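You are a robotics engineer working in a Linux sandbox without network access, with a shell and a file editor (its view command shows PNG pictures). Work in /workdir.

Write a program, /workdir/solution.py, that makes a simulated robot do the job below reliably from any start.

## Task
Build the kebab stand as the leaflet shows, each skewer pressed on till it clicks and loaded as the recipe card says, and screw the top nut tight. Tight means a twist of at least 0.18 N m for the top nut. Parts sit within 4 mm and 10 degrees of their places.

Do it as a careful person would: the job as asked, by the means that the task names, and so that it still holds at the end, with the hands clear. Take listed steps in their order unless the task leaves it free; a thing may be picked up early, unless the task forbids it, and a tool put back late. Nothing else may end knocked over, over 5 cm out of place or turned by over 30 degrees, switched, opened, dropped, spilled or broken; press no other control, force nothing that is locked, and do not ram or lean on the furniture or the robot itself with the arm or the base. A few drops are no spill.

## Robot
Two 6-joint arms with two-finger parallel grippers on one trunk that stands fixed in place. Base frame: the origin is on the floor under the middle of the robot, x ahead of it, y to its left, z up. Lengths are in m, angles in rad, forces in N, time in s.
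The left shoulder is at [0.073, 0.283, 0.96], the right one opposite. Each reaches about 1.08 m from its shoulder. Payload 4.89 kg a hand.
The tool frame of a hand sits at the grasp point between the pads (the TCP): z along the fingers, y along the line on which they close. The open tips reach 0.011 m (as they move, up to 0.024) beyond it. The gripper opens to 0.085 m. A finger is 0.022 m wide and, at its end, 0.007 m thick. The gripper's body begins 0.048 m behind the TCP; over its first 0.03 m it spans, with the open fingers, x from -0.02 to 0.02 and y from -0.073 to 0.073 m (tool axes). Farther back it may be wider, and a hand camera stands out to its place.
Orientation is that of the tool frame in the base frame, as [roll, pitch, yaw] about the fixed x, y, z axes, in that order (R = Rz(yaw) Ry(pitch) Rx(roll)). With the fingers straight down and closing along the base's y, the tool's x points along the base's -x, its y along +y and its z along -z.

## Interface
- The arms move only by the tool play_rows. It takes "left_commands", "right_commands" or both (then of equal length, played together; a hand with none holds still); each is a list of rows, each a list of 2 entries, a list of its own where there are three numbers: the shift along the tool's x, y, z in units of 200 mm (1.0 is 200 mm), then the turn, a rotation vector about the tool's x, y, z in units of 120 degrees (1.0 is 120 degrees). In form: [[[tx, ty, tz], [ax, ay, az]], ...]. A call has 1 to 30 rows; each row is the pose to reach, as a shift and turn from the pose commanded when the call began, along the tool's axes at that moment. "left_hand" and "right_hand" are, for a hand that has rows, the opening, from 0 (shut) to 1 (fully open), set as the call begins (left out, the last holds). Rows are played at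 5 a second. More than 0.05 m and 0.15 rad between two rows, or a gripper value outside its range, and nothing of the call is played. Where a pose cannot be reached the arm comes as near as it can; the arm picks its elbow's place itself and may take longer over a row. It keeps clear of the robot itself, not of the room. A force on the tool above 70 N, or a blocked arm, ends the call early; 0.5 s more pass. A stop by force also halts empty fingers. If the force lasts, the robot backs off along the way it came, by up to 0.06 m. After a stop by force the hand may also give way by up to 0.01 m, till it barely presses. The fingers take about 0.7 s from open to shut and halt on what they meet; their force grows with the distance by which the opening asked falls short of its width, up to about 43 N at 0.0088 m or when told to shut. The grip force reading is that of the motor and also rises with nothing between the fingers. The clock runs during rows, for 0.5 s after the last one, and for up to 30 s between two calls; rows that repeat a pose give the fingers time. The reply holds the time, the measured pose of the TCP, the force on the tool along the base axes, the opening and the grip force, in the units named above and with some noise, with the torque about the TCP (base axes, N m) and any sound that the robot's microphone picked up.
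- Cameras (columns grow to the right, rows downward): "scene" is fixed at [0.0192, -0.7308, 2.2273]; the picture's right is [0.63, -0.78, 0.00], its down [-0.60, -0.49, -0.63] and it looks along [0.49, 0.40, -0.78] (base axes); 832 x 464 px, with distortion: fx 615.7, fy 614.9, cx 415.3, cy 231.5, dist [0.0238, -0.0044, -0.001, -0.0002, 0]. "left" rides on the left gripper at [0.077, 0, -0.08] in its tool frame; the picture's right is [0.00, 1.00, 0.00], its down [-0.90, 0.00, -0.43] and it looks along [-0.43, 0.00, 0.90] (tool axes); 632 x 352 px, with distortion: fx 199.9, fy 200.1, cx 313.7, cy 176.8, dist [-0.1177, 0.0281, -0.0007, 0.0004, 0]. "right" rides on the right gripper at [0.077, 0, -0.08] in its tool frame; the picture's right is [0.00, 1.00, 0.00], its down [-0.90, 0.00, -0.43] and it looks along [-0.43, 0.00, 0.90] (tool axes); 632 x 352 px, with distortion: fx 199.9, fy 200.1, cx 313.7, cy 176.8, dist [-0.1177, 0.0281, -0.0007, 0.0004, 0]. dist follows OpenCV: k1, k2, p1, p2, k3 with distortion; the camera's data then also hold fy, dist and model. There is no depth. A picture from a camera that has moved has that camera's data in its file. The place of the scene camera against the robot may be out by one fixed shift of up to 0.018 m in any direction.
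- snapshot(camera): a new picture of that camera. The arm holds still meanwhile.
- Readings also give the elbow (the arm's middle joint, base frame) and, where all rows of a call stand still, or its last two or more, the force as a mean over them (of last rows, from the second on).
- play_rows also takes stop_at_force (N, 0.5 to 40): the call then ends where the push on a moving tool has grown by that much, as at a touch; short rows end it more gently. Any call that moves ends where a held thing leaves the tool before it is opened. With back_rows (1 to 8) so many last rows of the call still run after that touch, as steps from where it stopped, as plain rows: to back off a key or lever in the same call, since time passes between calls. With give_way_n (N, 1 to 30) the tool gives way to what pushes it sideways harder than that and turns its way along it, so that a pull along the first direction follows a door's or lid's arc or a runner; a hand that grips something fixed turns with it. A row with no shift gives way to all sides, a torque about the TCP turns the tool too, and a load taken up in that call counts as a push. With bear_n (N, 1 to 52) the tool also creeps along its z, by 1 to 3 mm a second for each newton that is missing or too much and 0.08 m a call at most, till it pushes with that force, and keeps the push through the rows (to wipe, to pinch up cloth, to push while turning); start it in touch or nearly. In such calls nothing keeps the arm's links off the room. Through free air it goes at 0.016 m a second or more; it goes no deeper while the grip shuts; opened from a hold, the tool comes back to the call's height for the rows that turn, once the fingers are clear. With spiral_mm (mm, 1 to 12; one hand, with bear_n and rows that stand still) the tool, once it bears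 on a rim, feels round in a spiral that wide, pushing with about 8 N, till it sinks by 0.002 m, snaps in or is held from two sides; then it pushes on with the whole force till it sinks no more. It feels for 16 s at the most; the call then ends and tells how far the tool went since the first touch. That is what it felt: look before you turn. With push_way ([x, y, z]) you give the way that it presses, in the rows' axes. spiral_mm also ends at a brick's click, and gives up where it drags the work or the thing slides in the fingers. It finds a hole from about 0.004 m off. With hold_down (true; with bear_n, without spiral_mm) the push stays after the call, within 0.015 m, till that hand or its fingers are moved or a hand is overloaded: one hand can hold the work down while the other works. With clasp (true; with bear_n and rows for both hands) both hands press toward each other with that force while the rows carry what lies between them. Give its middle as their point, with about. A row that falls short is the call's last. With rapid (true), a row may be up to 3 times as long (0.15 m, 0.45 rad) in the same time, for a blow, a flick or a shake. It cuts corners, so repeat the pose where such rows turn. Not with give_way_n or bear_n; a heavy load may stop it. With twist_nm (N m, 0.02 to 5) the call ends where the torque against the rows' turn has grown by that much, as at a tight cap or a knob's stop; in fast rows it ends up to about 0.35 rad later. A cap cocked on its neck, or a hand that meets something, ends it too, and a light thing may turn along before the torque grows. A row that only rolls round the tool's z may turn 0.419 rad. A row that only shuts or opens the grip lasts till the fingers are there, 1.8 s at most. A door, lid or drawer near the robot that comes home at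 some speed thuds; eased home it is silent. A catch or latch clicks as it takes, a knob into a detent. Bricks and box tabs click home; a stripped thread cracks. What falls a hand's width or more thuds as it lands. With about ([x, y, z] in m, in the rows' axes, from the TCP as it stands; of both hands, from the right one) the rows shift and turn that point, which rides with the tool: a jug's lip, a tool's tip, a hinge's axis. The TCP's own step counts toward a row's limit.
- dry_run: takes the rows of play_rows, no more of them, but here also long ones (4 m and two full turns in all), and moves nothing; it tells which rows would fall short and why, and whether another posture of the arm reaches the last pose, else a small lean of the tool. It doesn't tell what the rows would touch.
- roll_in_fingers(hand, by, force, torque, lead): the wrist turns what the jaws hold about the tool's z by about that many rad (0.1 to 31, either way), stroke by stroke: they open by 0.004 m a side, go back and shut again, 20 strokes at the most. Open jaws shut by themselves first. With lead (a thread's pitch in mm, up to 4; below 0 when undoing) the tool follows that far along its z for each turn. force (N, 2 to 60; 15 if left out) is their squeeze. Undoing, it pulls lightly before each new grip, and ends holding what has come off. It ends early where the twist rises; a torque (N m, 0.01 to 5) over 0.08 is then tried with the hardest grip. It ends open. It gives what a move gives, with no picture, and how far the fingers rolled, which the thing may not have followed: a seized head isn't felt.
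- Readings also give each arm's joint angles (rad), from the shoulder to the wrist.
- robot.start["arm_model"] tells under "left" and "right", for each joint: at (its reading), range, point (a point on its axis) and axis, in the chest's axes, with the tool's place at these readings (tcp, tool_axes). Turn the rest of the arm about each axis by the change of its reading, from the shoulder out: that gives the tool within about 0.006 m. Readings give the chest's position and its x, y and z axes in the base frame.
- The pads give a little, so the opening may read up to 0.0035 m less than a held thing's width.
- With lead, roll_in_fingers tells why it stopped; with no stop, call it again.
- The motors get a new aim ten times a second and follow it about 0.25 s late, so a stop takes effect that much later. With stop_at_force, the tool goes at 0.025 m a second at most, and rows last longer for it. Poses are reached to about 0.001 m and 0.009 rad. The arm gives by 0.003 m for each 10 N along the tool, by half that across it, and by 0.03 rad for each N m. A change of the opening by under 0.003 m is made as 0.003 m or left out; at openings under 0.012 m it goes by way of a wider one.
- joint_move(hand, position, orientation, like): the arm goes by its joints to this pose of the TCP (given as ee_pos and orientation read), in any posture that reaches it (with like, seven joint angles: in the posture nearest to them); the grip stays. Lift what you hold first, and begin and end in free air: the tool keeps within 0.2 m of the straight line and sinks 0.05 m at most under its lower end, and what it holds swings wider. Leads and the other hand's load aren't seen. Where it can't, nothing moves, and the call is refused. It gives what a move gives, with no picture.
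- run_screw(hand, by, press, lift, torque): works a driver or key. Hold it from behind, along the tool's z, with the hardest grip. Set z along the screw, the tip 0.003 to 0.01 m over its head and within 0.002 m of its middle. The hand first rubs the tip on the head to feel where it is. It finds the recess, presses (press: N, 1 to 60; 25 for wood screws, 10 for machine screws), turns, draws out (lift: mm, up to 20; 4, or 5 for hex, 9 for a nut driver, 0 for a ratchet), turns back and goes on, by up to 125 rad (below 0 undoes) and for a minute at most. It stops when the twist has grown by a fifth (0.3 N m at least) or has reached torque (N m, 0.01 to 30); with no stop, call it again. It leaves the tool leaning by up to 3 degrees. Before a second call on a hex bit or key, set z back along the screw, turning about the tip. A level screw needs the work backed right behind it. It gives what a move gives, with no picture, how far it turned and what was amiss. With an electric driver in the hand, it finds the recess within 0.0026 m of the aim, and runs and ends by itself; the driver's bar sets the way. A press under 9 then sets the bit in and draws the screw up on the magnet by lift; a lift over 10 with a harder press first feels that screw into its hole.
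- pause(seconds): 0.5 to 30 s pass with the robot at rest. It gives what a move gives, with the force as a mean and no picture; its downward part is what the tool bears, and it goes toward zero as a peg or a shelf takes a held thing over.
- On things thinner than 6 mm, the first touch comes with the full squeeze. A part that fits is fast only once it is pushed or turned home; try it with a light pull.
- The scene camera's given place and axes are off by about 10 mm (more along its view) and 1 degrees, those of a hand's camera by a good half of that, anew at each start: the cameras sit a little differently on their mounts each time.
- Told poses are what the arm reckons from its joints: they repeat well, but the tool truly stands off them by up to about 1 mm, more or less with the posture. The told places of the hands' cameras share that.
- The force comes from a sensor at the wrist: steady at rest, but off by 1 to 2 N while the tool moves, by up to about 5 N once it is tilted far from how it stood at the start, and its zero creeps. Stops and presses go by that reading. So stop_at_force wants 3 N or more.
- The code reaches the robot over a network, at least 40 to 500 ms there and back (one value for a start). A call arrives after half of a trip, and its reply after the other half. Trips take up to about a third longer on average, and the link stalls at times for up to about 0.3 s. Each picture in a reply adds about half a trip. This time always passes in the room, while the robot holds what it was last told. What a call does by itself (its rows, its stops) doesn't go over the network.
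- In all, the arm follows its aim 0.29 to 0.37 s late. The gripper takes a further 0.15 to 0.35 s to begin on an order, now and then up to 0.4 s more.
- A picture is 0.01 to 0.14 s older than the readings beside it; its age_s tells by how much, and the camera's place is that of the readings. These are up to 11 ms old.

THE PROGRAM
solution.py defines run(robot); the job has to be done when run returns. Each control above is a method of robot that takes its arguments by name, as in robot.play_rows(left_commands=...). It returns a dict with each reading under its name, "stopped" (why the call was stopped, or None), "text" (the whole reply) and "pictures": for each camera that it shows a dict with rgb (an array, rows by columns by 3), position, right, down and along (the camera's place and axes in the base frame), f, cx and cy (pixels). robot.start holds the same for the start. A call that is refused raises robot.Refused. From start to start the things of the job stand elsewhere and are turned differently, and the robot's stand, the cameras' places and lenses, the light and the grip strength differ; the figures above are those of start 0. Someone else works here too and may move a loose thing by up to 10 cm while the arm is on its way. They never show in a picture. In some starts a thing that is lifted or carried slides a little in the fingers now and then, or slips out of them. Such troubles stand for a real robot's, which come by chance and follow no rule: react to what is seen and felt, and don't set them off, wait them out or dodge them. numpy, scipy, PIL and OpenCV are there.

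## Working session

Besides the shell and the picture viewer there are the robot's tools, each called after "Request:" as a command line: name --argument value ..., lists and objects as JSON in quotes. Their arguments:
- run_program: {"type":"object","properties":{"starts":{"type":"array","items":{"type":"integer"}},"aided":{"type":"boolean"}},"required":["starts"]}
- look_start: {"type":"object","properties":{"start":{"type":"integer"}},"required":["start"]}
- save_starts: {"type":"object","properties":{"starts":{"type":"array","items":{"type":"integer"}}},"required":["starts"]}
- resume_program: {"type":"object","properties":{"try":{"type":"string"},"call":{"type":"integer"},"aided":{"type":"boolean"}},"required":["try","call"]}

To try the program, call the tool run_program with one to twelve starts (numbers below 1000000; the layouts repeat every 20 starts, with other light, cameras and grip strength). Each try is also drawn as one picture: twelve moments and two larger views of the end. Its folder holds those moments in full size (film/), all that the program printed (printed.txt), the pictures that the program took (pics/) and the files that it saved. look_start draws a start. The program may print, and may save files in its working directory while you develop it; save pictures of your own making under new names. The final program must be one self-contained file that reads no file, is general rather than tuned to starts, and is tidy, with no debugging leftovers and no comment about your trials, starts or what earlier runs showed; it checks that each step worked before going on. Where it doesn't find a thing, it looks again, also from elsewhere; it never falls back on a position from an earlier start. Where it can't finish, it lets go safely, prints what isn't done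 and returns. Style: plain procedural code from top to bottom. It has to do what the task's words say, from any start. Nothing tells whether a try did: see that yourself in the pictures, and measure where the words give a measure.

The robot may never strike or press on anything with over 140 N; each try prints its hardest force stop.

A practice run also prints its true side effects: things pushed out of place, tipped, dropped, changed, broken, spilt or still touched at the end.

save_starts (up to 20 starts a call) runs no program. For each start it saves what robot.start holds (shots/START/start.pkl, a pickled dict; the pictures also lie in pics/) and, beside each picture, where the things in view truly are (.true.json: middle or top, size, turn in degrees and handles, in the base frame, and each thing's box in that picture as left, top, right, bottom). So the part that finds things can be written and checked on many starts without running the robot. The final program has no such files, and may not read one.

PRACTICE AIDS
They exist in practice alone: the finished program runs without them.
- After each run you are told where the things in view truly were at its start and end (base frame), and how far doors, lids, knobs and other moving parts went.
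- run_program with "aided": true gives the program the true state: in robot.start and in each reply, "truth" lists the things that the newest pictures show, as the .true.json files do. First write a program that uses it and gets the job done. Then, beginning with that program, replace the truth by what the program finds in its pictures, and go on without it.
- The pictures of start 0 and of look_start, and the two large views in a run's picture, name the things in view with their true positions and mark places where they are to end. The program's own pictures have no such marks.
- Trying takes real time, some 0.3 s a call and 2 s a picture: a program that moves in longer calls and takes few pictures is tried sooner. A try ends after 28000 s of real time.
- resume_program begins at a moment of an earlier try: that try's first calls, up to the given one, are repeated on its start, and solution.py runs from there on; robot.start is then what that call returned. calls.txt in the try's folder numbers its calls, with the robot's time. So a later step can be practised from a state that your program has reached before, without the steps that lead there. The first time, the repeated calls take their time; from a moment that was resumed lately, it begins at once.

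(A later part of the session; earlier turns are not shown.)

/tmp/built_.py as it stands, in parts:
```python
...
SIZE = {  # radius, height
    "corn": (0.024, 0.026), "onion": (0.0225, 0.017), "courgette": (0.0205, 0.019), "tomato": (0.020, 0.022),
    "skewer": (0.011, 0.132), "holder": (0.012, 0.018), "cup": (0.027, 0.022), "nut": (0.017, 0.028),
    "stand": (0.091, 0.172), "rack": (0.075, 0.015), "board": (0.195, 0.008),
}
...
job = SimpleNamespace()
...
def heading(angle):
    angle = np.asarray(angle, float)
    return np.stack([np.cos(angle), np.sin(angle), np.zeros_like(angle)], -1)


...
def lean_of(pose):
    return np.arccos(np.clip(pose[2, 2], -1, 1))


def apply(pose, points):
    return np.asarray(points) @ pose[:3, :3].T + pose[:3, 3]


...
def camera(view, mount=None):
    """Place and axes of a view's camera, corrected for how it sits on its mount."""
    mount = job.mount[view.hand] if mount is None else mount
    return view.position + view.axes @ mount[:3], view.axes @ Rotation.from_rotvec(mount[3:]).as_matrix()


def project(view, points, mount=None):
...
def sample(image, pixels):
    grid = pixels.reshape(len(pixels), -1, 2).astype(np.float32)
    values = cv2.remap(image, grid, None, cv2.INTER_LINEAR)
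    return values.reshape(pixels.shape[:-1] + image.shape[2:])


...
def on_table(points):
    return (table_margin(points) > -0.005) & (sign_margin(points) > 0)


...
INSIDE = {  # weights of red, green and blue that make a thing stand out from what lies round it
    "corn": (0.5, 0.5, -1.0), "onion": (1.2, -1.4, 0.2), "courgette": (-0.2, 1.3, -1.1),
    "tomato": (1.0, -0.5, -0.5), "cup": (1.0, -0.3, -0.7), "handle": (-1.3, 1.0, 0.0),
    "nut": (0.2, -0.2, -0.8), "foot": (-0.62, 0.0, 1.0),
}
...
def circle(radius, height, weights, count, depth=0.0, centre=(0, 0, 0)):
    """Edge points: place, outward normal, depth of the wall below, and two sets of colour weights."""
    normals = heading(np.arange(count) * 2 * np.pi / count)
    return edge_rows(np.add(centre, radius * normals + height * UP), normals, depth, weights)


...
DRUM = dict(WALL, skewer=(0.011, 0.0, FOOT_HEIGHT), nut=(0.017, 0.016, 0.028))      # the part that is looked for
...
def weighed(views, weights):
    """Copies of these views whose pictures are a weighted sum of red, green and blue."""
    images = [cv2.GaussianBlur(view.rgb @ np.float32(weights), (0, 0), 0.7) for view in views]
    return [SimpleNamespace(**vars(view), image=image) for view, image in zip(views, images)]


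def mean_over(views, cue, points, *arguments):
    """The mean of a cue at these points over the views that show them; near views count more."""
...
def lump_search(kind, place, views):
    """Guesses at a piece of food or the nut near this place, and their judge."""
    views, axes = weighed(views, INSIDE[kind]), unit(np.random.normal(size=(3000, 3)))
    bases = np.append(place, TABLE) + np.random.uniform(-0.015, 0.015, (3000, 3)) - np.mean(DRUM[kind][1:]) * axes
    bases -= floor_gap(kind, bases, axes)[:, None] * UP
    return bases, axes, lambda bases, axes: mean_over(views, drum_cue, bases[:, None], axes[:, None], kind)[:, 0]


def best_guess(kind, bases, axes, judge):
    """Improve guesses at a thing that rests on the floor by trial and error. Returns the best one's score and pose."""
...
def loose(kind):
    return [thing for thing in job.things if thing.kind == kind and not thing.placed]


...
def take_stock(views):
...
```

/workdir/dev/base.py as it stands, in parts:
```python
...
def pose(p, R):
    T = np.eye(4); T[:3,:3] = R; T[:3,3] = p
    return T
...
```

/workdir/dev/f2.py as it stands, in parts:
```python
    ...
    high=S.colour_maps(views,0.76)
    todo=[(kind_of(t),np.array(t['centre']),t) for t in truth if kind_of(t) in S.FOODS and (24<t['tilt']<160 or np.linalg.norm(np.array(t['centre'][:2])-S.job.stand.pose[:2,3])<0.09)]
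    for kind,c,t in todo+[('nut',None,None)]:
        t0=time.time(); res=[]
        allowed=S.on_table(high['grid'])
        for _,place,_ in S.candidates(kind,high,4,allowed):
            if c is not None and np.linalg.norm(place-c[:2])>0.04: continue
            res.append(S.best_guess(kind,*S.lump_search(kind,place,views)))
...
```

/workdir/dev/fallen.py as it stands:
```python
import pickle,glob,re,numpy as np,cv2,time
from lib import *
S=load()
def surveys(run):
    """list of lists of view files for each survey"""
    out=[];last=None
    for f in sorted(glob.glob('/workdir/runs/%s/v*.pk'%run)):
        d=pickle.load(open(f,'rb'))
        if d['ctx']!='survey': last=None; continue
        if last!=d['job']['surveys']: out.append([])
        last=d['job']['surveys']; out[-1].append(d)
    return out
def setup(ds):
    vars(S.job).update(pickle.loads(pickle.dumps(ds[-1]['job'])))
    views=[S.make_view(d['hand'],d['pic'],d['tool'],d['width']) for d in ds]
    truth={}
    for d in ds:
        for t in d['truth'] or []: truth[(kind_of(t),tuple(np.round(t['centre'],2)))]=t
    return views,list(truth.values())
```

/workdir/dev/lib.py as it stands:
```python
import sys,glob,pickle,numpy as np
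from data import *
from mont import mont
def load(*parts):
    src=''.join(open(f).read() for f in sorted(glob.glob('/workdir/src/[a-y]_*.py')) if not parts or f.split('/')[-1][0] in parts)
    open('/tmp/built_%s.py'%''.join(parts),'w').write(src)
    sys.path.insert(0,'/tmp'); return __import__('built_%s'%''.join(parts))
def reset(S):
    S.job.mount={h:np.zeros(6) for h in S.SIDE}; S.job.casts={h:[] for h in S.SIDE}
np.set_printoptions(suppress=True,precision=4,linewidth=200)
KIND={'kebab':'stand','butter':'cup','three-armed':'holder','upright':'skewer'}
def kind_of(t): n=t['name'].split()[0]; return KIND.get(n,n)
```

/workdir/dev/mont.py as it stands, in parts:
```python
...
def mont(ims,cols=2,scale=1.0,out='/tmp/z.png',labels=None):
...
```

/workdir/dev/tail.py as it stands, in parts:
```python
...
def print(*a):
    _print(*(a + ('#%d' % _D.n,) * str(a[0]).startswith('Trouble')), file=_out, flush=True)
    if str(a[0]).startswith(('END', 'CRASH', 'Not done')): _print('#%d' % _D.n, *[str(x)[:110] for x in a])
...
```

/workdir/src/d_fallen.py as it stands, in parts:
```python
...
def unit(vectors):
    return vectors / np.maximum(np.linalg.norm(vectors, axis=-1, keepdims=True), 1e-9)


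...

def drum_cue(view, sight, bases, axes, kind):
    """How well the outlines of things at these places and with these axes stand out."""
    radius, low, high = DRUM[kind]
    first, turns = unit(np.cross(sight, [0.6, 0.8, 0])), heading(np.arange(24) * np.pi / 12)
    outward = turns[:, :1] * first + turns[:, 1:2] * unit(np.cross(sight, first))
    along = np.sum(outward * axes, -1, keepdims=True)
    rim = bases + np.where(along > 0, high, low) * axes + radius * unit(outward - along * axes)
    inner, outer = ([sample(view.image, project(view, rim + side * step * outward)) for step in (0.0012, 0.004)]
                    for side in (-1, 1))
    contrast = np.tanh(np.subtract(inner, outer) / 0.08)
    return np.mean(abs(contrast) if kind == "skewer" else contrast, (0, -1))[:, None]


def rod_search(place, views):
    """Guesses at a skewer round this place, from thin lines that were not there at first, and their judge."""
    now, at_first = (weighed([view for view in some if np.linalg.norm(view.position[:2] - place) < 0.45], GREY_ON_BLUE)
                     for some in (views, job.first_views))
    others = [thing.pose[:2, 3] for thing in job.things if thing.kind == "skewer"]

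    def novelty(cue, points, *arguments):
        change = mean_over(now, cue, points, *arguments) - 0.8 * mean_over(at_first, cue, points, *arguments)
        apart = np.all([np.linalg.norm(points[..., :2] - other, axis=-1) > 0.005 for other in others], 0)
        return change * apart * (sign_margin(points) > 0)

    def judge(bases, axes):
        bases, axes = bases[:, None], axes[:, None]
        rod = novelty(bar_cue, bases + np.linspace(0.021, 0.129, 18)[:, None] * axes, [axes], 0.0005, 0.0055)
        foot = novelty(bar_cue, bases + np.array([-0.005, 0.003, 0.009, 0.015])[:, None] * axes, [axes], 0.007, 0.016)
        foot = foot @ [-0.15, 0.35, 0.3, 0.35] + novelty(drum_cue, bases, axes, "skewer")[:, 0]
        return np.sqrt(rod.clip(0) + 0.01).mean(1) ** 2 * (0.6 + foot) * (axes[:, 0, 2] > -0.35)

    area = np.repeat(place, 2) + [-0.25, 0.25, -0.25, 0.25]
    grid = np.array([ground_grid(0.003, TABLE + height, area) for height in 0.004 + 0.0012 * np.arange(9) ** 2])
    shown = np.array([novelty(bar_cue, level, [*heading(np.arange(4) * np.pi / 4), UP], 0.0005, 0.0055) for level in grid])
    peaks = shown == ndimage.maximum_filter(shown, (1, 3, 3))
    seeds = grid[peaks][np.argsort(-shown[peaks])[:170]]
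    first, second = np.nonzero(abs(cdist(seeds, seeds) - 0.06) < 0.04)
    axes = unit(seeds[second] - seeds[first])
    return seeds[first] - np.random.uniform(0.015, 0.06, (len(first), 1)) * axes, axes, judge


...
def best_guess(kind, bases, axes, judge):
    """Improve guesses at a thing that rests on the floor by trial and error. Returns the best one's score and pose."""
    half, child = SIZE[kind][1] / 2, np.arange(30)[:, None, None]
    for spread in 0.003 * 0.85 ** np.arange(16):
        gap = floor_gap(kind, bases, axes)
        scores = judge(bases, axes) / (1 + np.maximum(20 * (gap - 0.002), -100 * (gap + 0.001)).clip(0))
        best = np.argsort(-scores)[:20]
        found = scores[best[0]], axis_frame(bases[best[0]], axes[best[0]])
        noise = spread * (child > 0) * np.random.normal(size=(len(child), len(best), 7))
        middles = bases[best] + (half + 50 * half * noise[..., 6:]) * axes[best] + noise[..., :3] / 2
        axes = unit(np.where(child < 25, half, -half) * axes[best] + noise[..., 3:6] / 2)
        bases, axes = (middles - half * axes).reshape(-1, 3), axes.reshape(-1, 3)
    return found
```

View /tmp/z.png

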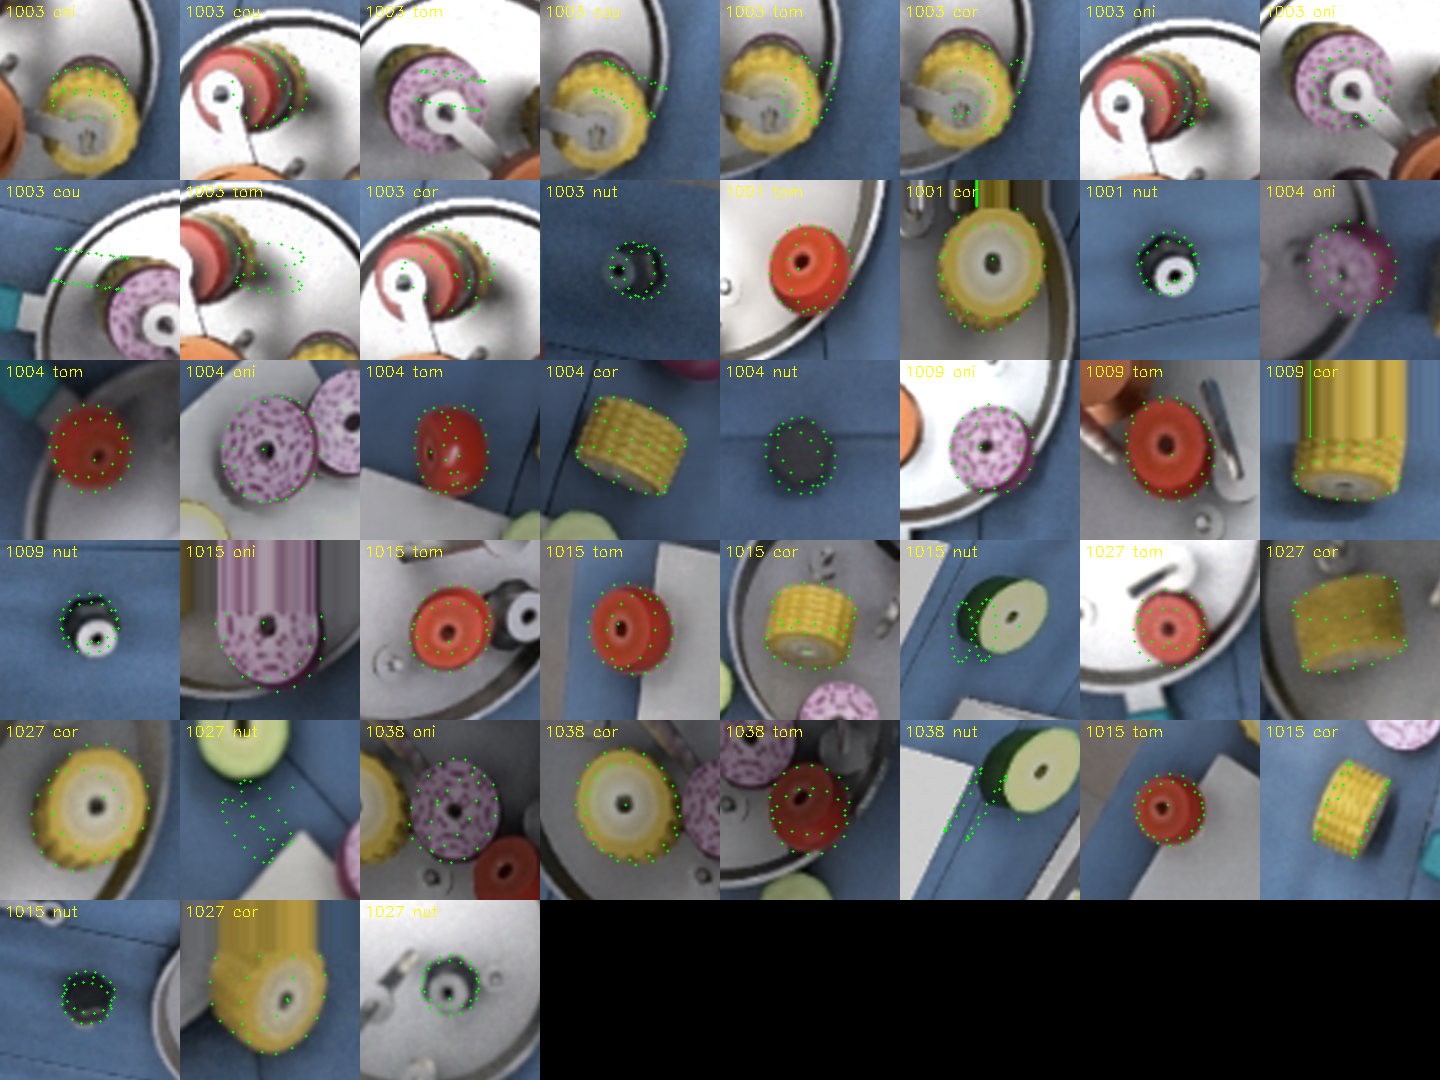

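```bash
cd /workdir/dev; cat > f3.py <<'E'
from fallen import *
res={}
for run in ['036_start1001','036_start1004','036_start1009','036_start1027']:
    sv=surveys(run); views,truth=setup(sv[1]); 
    for t in truth:
        k=kind_of(t)
        if k not in S.FOODS or 2<t['tilt']<178 : continue
        base=np.array(t['centre'])-[0,0,S.SIZE[k][1]/2]; vs=S.weighed(views,S.INSIDE[k]); r0=S.DRUM[k]
        dz=np.arange(-4,5,2)*1e-3; tab=[]
        for dr in (-0.001,0,0.001,0.002):
            S.DRUM[k]=(r0[0]+dr,*r0[1:])
            tab.append(S.mean_over(vs,S.drum_cue,(base+dz[:,None]*S.UP)[:,None],np.tile(S.UP,(5,1,1)),k)[:,0])
        S.DRUM[k]=r0; res.setdefault(k,[]).append(tab)
for k,v in res.items(): print(k,len(v)); print(np.mean(v,0).round(2))
E
OMP_NUM_THREADS=1 python3 f3.py
```

```text
corn 7
[[0.69 0.75 0.78 0.78 0.77]
 [0.73 0.77 0.78 0.78 0.77]
 [0.73 0.76 0.77 0.76 0.74]
 [0.7  0.73 0.73 0.72 0.7 ]]
courgette 11
[[0.65 0.69 0.73 0.74 0.75]
 [0.65 0.69 0.72 0.73 0.74]
 [0.63 0.67 0.69 0.7  0.7 ]
 [0.6  0.62 0.64 0.64 0.63]]
tomato 12
[[0.81 0.83 0.84 0.85 0.84]
 [0.8  0.83 0.84 0.84 0.83]
 [0.78 0.81 0.82 0.82 0.8 ]
 [0.75 0.78 0.79 0.78 0.75]]
onion 9
[[0.61 0.65 0.67 0.68 0.67]
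 [0.63 0.66 0.68 0.68 0.66]
 [0.62 0.65 0.66 0.65 0.63]
 [0.59 0.6  0.61 0.59 0.57]]
```

```bash
cd /workdir; python3 - <<'E'
p='/workdir/src/d_fallen.py'; s=open(p).read()
a=s.index("def drum_cue"); b=s.index("def rod_search")
s=s[:a]+'''def drum_cue(view, sight, bases, axes, kind):
    """How well the outlines of things at these places and with these axes stand out, and the holes in them."""
    radius, low, high = DRUM[kind]
    first, turns = unit(np.cross(sight, [0.6, 0.8, 0])), heading(np.arange(24) * np.pi / 12)
    outward = turns[:, :1] * first + turns[:, 1:2] * unit(np.cross(sight, first))
    along = np.sum(outward * axes, -1, keepdims=True)
    across = unit(outward - along * axes)
    rim = bases + np.where(along > 0, high, low) * axes + radius * across
    inner, outer = ([sample(view.image, project(view, rim + side * step * outward)) for step in (0.001, 0.003)]
                    for side in (-1, 1))
    contrast = np.arcsinh(np.subtract(inner, outer) / 0.05) / 2
    if kind == "skewer":
        return abs(contrast).mean((0, -1))[:, None]
    facing = -np.sum(unit(sight) * axes, -1)
    hole = bases + (facing > 0)[..., None] * SIZE[kind][1] * axes
    middle, around = (sample(view.rgb, project(view, hole + size * across[:, ::4])).max(-1) for size in (0.001, 0.008))
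    darkness = 1 - middle.mean(1, keepdims=True) / (around.min(1, keepdims=True) + 0.02)
    return contrast.mean((0, -1))[:, None] + 0.6 * darkness.clip(0) * (-facing if kind == "nut" else abs(facing)).clip(0)


'''+s[b:]
s=s.replace("judge(bases, axes) / (1 + np.maximum(20 * (gap - 0.002), -100 * (gap + 0.001)).clip(0))","judge(bases, axes) / (1 + np.maximum(20 * (gap - 0.002), -100 * (gap + 0.001)).clip(0))")
open(p,'w').write(s)
p='/workdir/dev/f2.py'; s=open(p).read()
s=s.replace("np.linalg.norm(np.array(t['centre'][:2])-S.job.stand.pose[:2,3])<0.09)]","np.linalg.norm(np.array(t['centre'][:2])-S.job.stand.pose[:2,3])<0.09 and t['centre'][2]<0.775)]")
s=s.replace("allowed=S.on_table(high['grid'])","allowed=S.on_table(high['grid'])\n        for th in S.job.things:\n            if th.kind in S.FOODS and kind=='nut': allowed&=np.linalg.norm(high['grid'][...,:2]-th.pose[:2,3],axis=-1)>0.04")
open(p,'w').write(s)
E
cd dev; OMP_NUM_THREADS=1 timeout 560 python3 f2.py 034_start1003:1 036_start1001:2 036_start1004:3 036_start1009:3 036_start1015:2 036_start1027:2 036_start1038:2 035_start1015:1 035_start1027:1 034_start1003:0 036_start1009:0 036_start1038:0 036_start1022:1
```

```text
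1003 nut scores [0.6  0.24 0.18 0.15] lean 178  flat q -1.00 2s
1001 tomato scores [1.08] lean 146 true 149 err [-0.2  0.2  0.8] flat q -1.00 2s
1001 corn scores [1.13 0.74] lean 176 true 0 err [0.2 0.3 0.6] flat q -1.00 5s
1001 nut scores [0.79 0.43 0.39 0.15] lean 178  flat q 0.46 5s
1004 onion scores [0.75] lean 152 true 37 err [-0.6 -0.8 -0.5] flat q -1.00 3s
1004 tomato scores [1.04] lean 145 true 144 err [-0.3 -0.3  0.2] flat q -1.00 2s
1004 onion scores [0.82] lean 25 true 154 err [-1.1  0.3 -0.6] flat q 0.54 2s
1004 tomato scores [0.92] lean 126 true 63 err [0.2 0.3 1.9] flat q 0.40 3s
1004 corn scores [0.86] lean 93 true 90 err [-0.1  1.   1.5] flat q 0.41 2s
1004 nut scores [0.49 0.31 0.19 0.14] lean 114  flat q 0.98 4s
1009 onion scores [0.8] lean 29 true 153 err [0.3 0.1 0.2] flat q -1.00 2s
1009 tomato scores [1.03] lean 176 true 180 err [0.1 0.5 0.3] flat q -1.00 2s
1009 corn scores [0.84] lean 85 true 90 err [-1.   0.1  0.2] flat q 0.45 2s
1009 nut scores [0.77 0.41 0.33 0.32] lean 178  flat q -1.00 6s
1015 onion scores [0.72] lean 27 true 3 err [ 2.1 -0.7  0.8] flat q -1.00 3s
1015 tomato scores [0.97] lean 148 true 153 err [ 0.1 -1.2  1.9] flat q -1.00 2s
1015 tomato scores [1.12] lean 161 true 27 err [-0.6  0.3  0.1] flat q 0.99 2s
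1015 corn scores [0.79] lean 97 true 90 err [-0.3  0.1  1.7] flat q -1.00 2s
1015 nut scores [0.36 0.32 0.28 0.15] lean 131  flat q -1.00 6s
1027 tomato scores [0.75] lean 176 true 0 err [1.2 0.3 0.5] flat q -1.00 2s
1027 corn scores [0.73] lean 94 true 90 err [0.2 2.2 1.8] flat q -1.00 2s
1027 corn scores [1.03] lean 2 true 0 err [0.3 1.1 0. ] flat q -1.00 2s
1027 nut scores [0.66 0.4  0.34 0.27] lean 170  flat q -1.00 6s
1038 onion scores [0.55] lean 168 true 180 err [-1.   1.1  4.1] flat q -1.00 3s
1038 corn scores [0.96] lean 170 true 0 err [-1.   0.7  3.6] flat q -1.00 2s
1038 tomato scores [0.91] lean 158 true 32 err [-0.1  0.   0.8] flat q -1.00 2s
1038 nut scores [0.76 0.41 0.33 0.18] lean 177  flat q -1.00 6s
1015 tomato scores [1.26] lean 161 true 27 err [-0.7  0.4 -0.2] flat q 1.00 2s
1015 corn scores [0.84] lean 92 true 93 err [-1.4 -0.4  1.4] flat q 0.37 2s
1015 nut scores [0.63 0.41 0.23 0.2 ] lean 109  flat q 0.82 4s
1027 corn scores [1.08] lean 127 true 61 err [-0.3  1.9 -0.1] flat q 0.42 2s
1027 nut scores [0.76 0.34 0.26 0.25] lean 180  flat q -1.00 4s
1003 nut scores [0.45 0.26 0.21 0.2 ] lean 177  flat q 0.62 2s
1009 nut scores [0.51 0.36 0.32 0.2 ] lean 148  flat q 0.92 5s
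1038 nut scores [0.46 0.25 0.22 0.07] lean 110  flat q 0.59 2s
1022 nut scores [0.62 0.41 0.3  0.19] lean 177  flat q 0.89 4s
```

```bash
cd /workdir/dev; cat > f4.py <<'E'
from fallen import *
ims=[];lab=[]
for run,k in [('034_start1003',0),('036_start1009',0),('036_start1038',0),('036_start1022',0),('036_start1004',0),('035_start1015',1)]:
    sv=surveys(run); views,truth=setup(sv[k]); S.take_stock(views)
    nut=S.loose('nut')[0]; b,a,judge=S.lump_search('nut',nut.pose[:2,3],views)
    sc,pose=S.best_guess('nut',b,a,judge)
    dz=np.arange(-6,7,2)*1e-3
    print(run,'found %.2f lean %.0f'%(sc,np.degrees(S.lean_of(pose))),'upright',judge(nut.pose[:3,3]+dz[:,None]*S.UP,np.tile(S.UP,(7,1))).round(2))
    mid=nut.pose[:3,3]+[0,0,0.014]
    for v in sorted([v for v in views if S.sample(v.mask,S.project(v,mid[None,None])).all()],key=lambda v:np.linalg.norm(S.camera(v)[0]-mid))[:4]:
        im=cv2.resize((v.rgb.clip(0,1)**0.7*255).astype(np.uint8),None,fx=4,fy=4,interpolation=cv2.INTER_CUBIC); r,lo,hi=S.DRUM['nut']
        for q in S.project(v,S.apply(nut.pose,np.concatenate([S.circle(r,z,S.DARKER,16)[:,:3] for z in (lo,hi)]+[[[0,0,0]]]))): cv2.circle(im,tuple(((q+0.375)*4).round().astype(int)),1,(0,255,0),-1)
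        c=(S.project(v,mid[None])[0]+0.33)*4; ims.append(cv2.getRectSubPix(im,(180,180),(float(c[0]),float(c[1])))); lab.append(run[-4:])
mont(ims,8,1.0,labels=lab)
E
OMP_NUM_THREADS=1 python3 f4.py
```

```text
034_start1003 found 0.45 lean 177 upright [0.3  0.27 0.24 0.22 0.2  0.2  0.21]
036_start1009 found 0.51 lean 147 upright [0.36 0.38 0.37 0.33 0.28 0.25 0.2 ]
036_start1038 found 0.48 lean 133 upright [0.34 0.37 0.39 0.4  0.39 0.35 0.31]Traceback (most recent call last):
  File "/workdir/dev/f4.py", line 4, in <module>
    sv=surveys(run); views,truth=setup(sv[k]); S.take_stock(views)
                                               ~~~~~~~~~~~~^^^^^^^
  File "/tmp/built_.py", line 1233, in take_stock
    raise Trouble("the stand is not to be seen")
built_.Trouble: the stand is not to be seen
```

View /tmp/z.png

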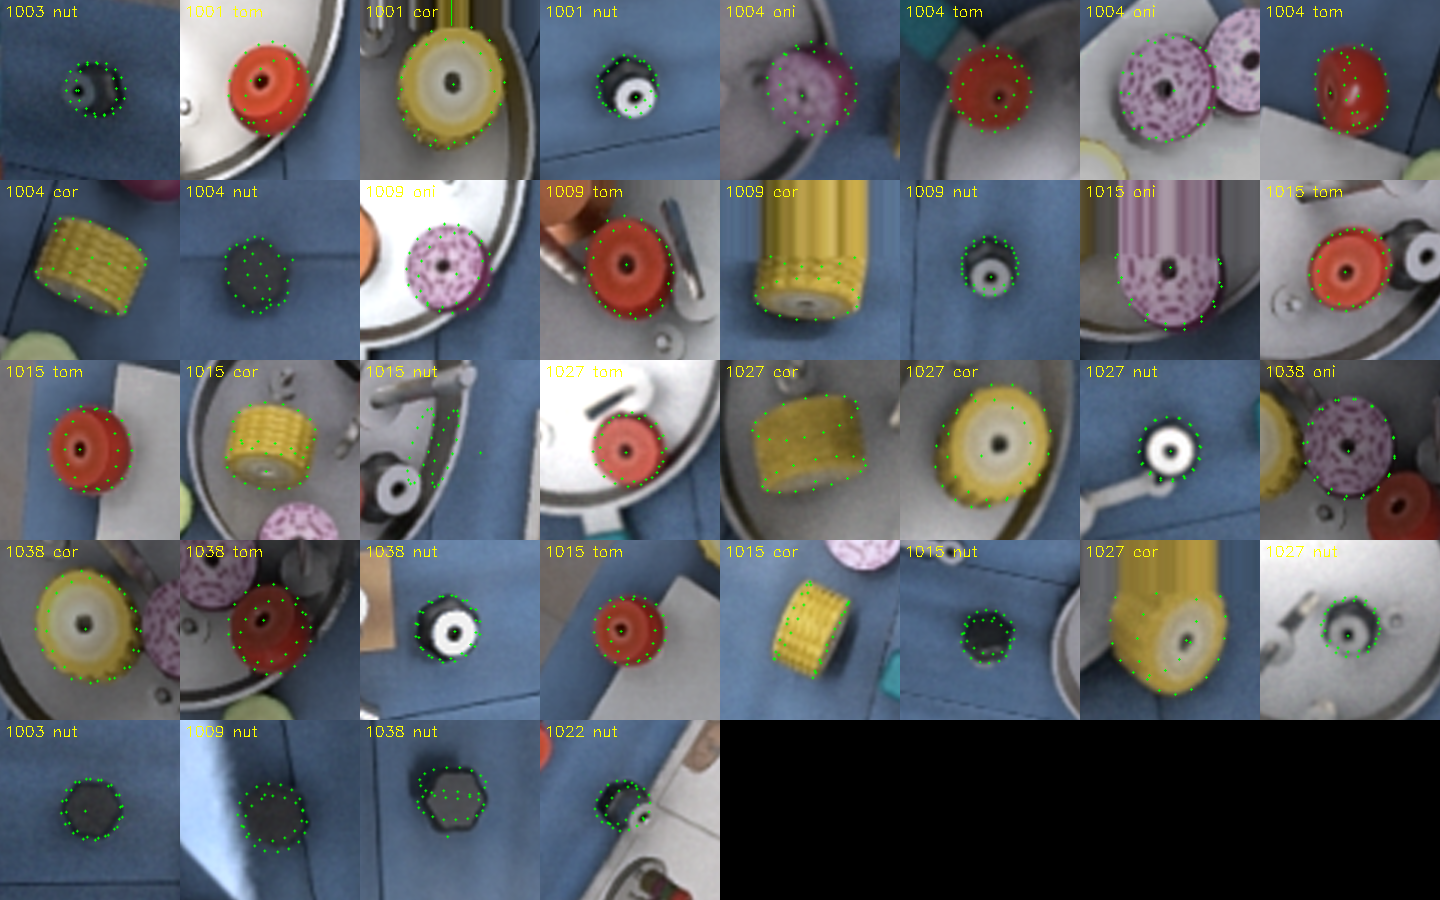

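```bash
cd /workdir/dev; sed -i "s/views,truth=setup(sv\[k\]); S.take_stock/views,truth=setup(sv[k]); S.job.mount=sv[1][0]['job']['mount']; S.take_stock/" f4.py; OMP_NUM_THREADS=1 python3 f4.py
```

```text
034_start1003 found 0.48 lean 129 upright [0.37 0.41 0.44 0.44 0.42 0.37 0.33]
036_start1009 found 0.55 lean 110 upright [0.4  0.45 0.49 0.5  0.49 0.42 0.35]
036_start1038 found 0.53 lean 133 upright [0.4  0.43 0.46 0.47 0.45 0.4  0.35]
036_start1022 found 0.64 lean 117 upright [0.48 0.56 0.61 0.63 0.59 0.52 0.42]
036_start1004 found 0.47 lean 118 upright [0.37 0.4  0.43 0.44 0.42 0.37 0.32]
035_start1015 found 0.63 lean 109 upright [0.42 0.45 0.48 0.47 0.4  0.33 0.26]
```

View /tmp/z.png

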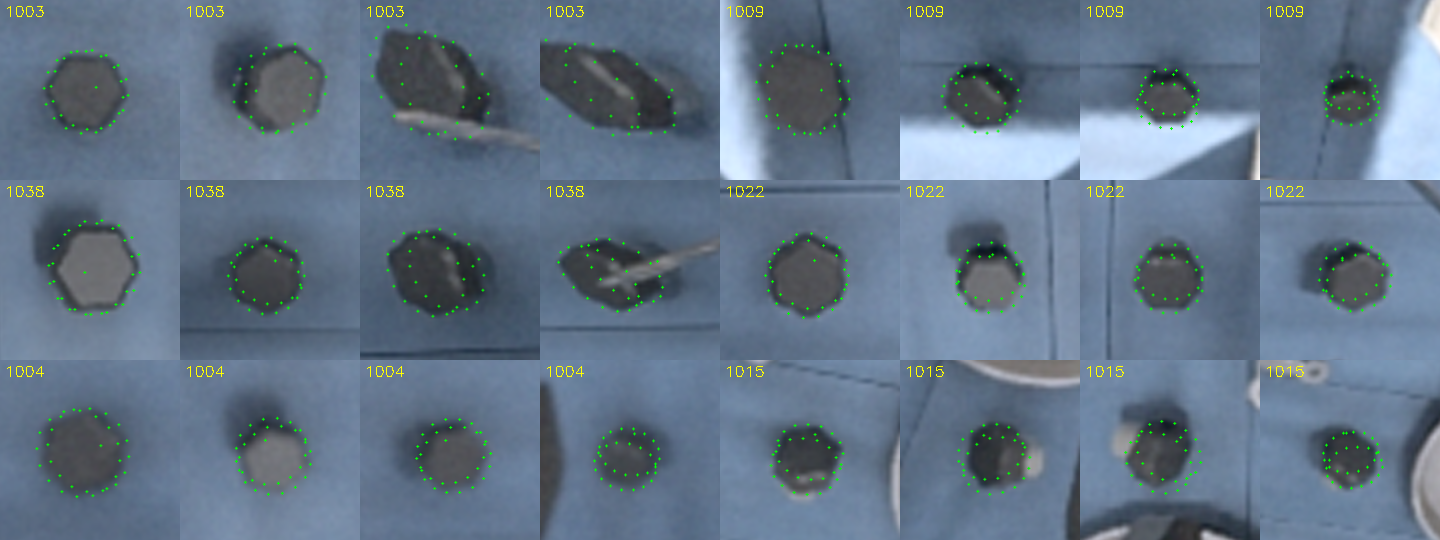

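```bash
cd /workdir; grep -h -A9 "FIT_SKEWER" runs/034_start1004/log.txt | head -0; for s in 1004 1027 1038; do grep -B1 "bear=15" runs/034_start$s/log.txt | grep -v "^--" | cut -c1-150; done; cat dev/mock.py | head -80
```

```text
  #68 t160 r stop=4 [ 0.6984 -0.0364  0.9068] F [0.5, -0.1, 0.8] Tz -0.01 w 0.0 34.5 STOP  the force on the tool changed by as m 
  #69 t162 r bear=15 push= [ 0.6992 -0.036   0.9067] F [0.7, 0.5, 15.0] Tz 0.0 w 0.0 34.2  
  #97 t218 r stop=4 [0.7552 0.0357 0.9069] F [-0.2, 0.4, 1.5] Tz 0.0 w 0.0 34.4 STOP  the force on the tool changed by as m 
  #98 t220 r bear=15 push= [0.7561 0.0361 0.9068] F [-0.1, -0.1, 15.9] Tz 0.0 w 0.0 34.6  
  #127 t271 r stop=4 [ 0.7882 -0.0493  0.9069] F [0.5, 0.4, 1.8] Tz -0.01 w 0.0 34.2 STOP  the force on the tool changed by as m 
  #128 t273 r bear=15 push= [ 0.7882 -0.0493  0.9055] F [-0.5, -0.2, 14.3] Tz -0.01 w 0.0 34.6  snap
  #71 t190 r stop=4 [ 0.7104 -0.128   0.9077] F [0.4, -0.1, 1.8] Tz 0.0 w 0.0 26.1 STOP  the force on the tool changed by as m 
  #72 t192 r bear=15 push= [ 0.7106 -0.1278  0.9075] F [0.0, 0.0, 14.3] Tz -0.01 w 0.0 25.9  
  #103 t255 r stop=4 [ 0.7888 -0.1742  0.9076] F [-0.1, 0.9, 1.4] Tz -0.01 w 0.0 25.5 STOP  the force on the tool changed by as m 
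  #104 t258 r bear=15 push= [ 0.7885 -0.174   0.9063] F [-2.7, 0.1, 13.8] Tz 0.01 w 0.0 25.5  snap
  #131 t308 r stop=4 [ 0.7136 -0.2208  0.9075] F [0.3, 0.1, 1.3] Tz 0.01 w 0.0 25.5 STOP  the force on the tool changed by as m 
  #132 t310 r bear=15 push= [ 0.7136 -0.2207  0.9064] F [-1.7, -0.1, 15.0] Tz 0.01 w 0.0 25.5  snap
  #68 t167 r stop=4 [ 0.8164 -0.0747  0.9068] F [-0.7, 0.5, 0.9] Tz 0.01 w 0.0 34.2 STOP  the force on the tool changed by as m 
  #69 t169 r bear=15 push= [ 0.8173 -0.0749  0.9067] F [-0.3, -0.1, 16.0] Tz 0.01 w 0.0 34.8  
  #100 t224 r stop=4 [ 0.8947 -0.123   0.907 ] F [-0.2, 0.8, 0.5] Tz 0.01 w 0.0 34.2 STOP  the force on the tool changed by as m 
  #101 t226 r bear=15 push= [ 0.8945 -0.1222  0.9069] F [-0.3, 0.0, 15.9] Tz 0.01 w 0.0 34.5  
  #128 t272 r stop=4 [ 0.8165 -0.1671  0.9069] F [0.1, 0.2, 0.5] Tz 0.0 w 0.0 34.7 STOP  the force on the tool changed by as m 
  #129 t274 r bear=15 push= [ 0.8168 -0.1666  0.9066] F [-0.6, 0.0, 16.2] Tz -0.01 w 0.0 34.3  
"""kinematic stand-in for the robot: finds plain coding errors only"""
import sys,os,pickle,numpy as np
from scipy.spatial.transform import Rotation as R
os.makedirs('/tmp/mock',exist_ok=True); os.chdir('/tmp/mock'); sys.path.insert(0,'/workdir'); import solution as S
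s=int(sys.argv[1]); st=pickle.load(open('/workdir/shots/%d/start.pkl'%s,'rb'))
sys.path.insert(0,'/workdir/dev'); L=pickle.load(open('/workdir/runs/%s_start%d/log.pkl'%('011' if s<10 else '012',s),'rb'))
class Robot:
    Refused=Exception
    def __init__(r): r.start=st; r.r=dict(st); r.yaw={'left':0,'right':0}; r.turned=0
    def snapshot(r,camera): return dict(pictures={camera:L[12]['pic']},truth=[])
    def play_rows(r,**k):
        h='left' if 'left_commands' in k else 'right'; rows=np.array(k[h+'_commands']); d=dict(r.r); d['stopped']=None; d['heard']=None
        assert len(rows)<=30,len(rows)
        P=np.r_[[np.zeros(3)],rows[:,0]*0.2]; Q=R.from_rotvec(np.r_[[np.zeros(3)],rows[:,1]*np.radians(120)])
        assert np.linalg.norm(np.diff(P,axis=0),axis=1).max()<0.05 and (Q[:-1].inv()*Q[1:]).magnitude().max()<0.15,'row too long'
        R0=R.from_euler('xyz',d[h+'_orientation']); p=d[h+'_ee_pos']+R0.apply(P[-1])
        for q in Q[1:]:
            M=(R0*q).as_matrix(); r.yaw[h]+=S.wrap(np.arctan2(-M[0,1],M[1,1])-r.yaw[h])
        J=S.job
        kind={0.005:'skewer',0.024:'holder',0.054:'cup',0.033:'nut'}.get(d[h+'_gripper_width']) if d[h+'_gripper_force']>9 else None
        if 'stop_at_force' in k and d[h+'_gripper_width']==0: d['stopped']='stopped: the force'
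        if 'stop_at_force' in k and kind:
            seat={'skewer':0.751,'holder':0.86,'cup':0.878,'nut':0.9065}[kind]; z=S.held_pose(h)[2,3]+p[2]-d[h+'_ee_pos'][2]
            if z<seat: p[2]+=seat-z; d['stopped']='stopped: the force'
        if 'twist_nm' in k:
            r.turned+=1
            if r.turned>10 and r.turned!=12: d['stopped']='stopped: twist'
        if 'bear_n' in k: d['heard']='snap'
        if h+'_hand' in k:
            w=k[h+'_hand']*0.085; k2={'width':S.GRIP[sys._getframe(5).f_locals['kind']][2]} if sys._getframe(5).f_code.co_name=='close_on' else {}
            d[h+'_gripper_width']=k2.get('width',w) if w<k2.get('width',0) else w; d[h+'_gripper_force']=10 if k2 else 0
        d[h+'_ee_pos']=p.round(4); d[h+'_orientation']=(R0*Q[-1]).as_euler('xyz'); d[h+'_joint angles']=[0]*6+[S.SIDE[h]*r.yaw[h]]; d['clock']+=0.2*len(rows)+0.7
        r.r=d; return d
def stock(views):
    J=S.job; J.things,J.signs,J.board,J.table=pickle.load(open('/tmp/world%d.pkl'%s,'rb'))
    for t in J.things: t.placed=t.kind=='stand'; t.peg=None
    J.stand=[t for t in J.things if t.placed][0]
S.take_stock=stock; S.shows=lambda *a:True; S.search_pose=lambda r,p,*a:p; S.calibrate=lambda *a:None; S._measure=lambda k,p,*a,**kw:(p,1.0)
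S.read_recipe=lambda v:[['corn','onion','courgette','tomato'],['onion','courgette','tomato','corn'],['courgette','tomato','corn','onion']]
for name in getattr(S,'MOCK_OFF',()): setattr(S,name,lambda *a,**k:None)
S.run(Robot()); os.system('rm -f /tmp/mock/*.pk; tail -%s /tmp/mock/log.txt | cut -c1-150'%(sys.argv[2] if len(sys.argv)>2 else 12))
```

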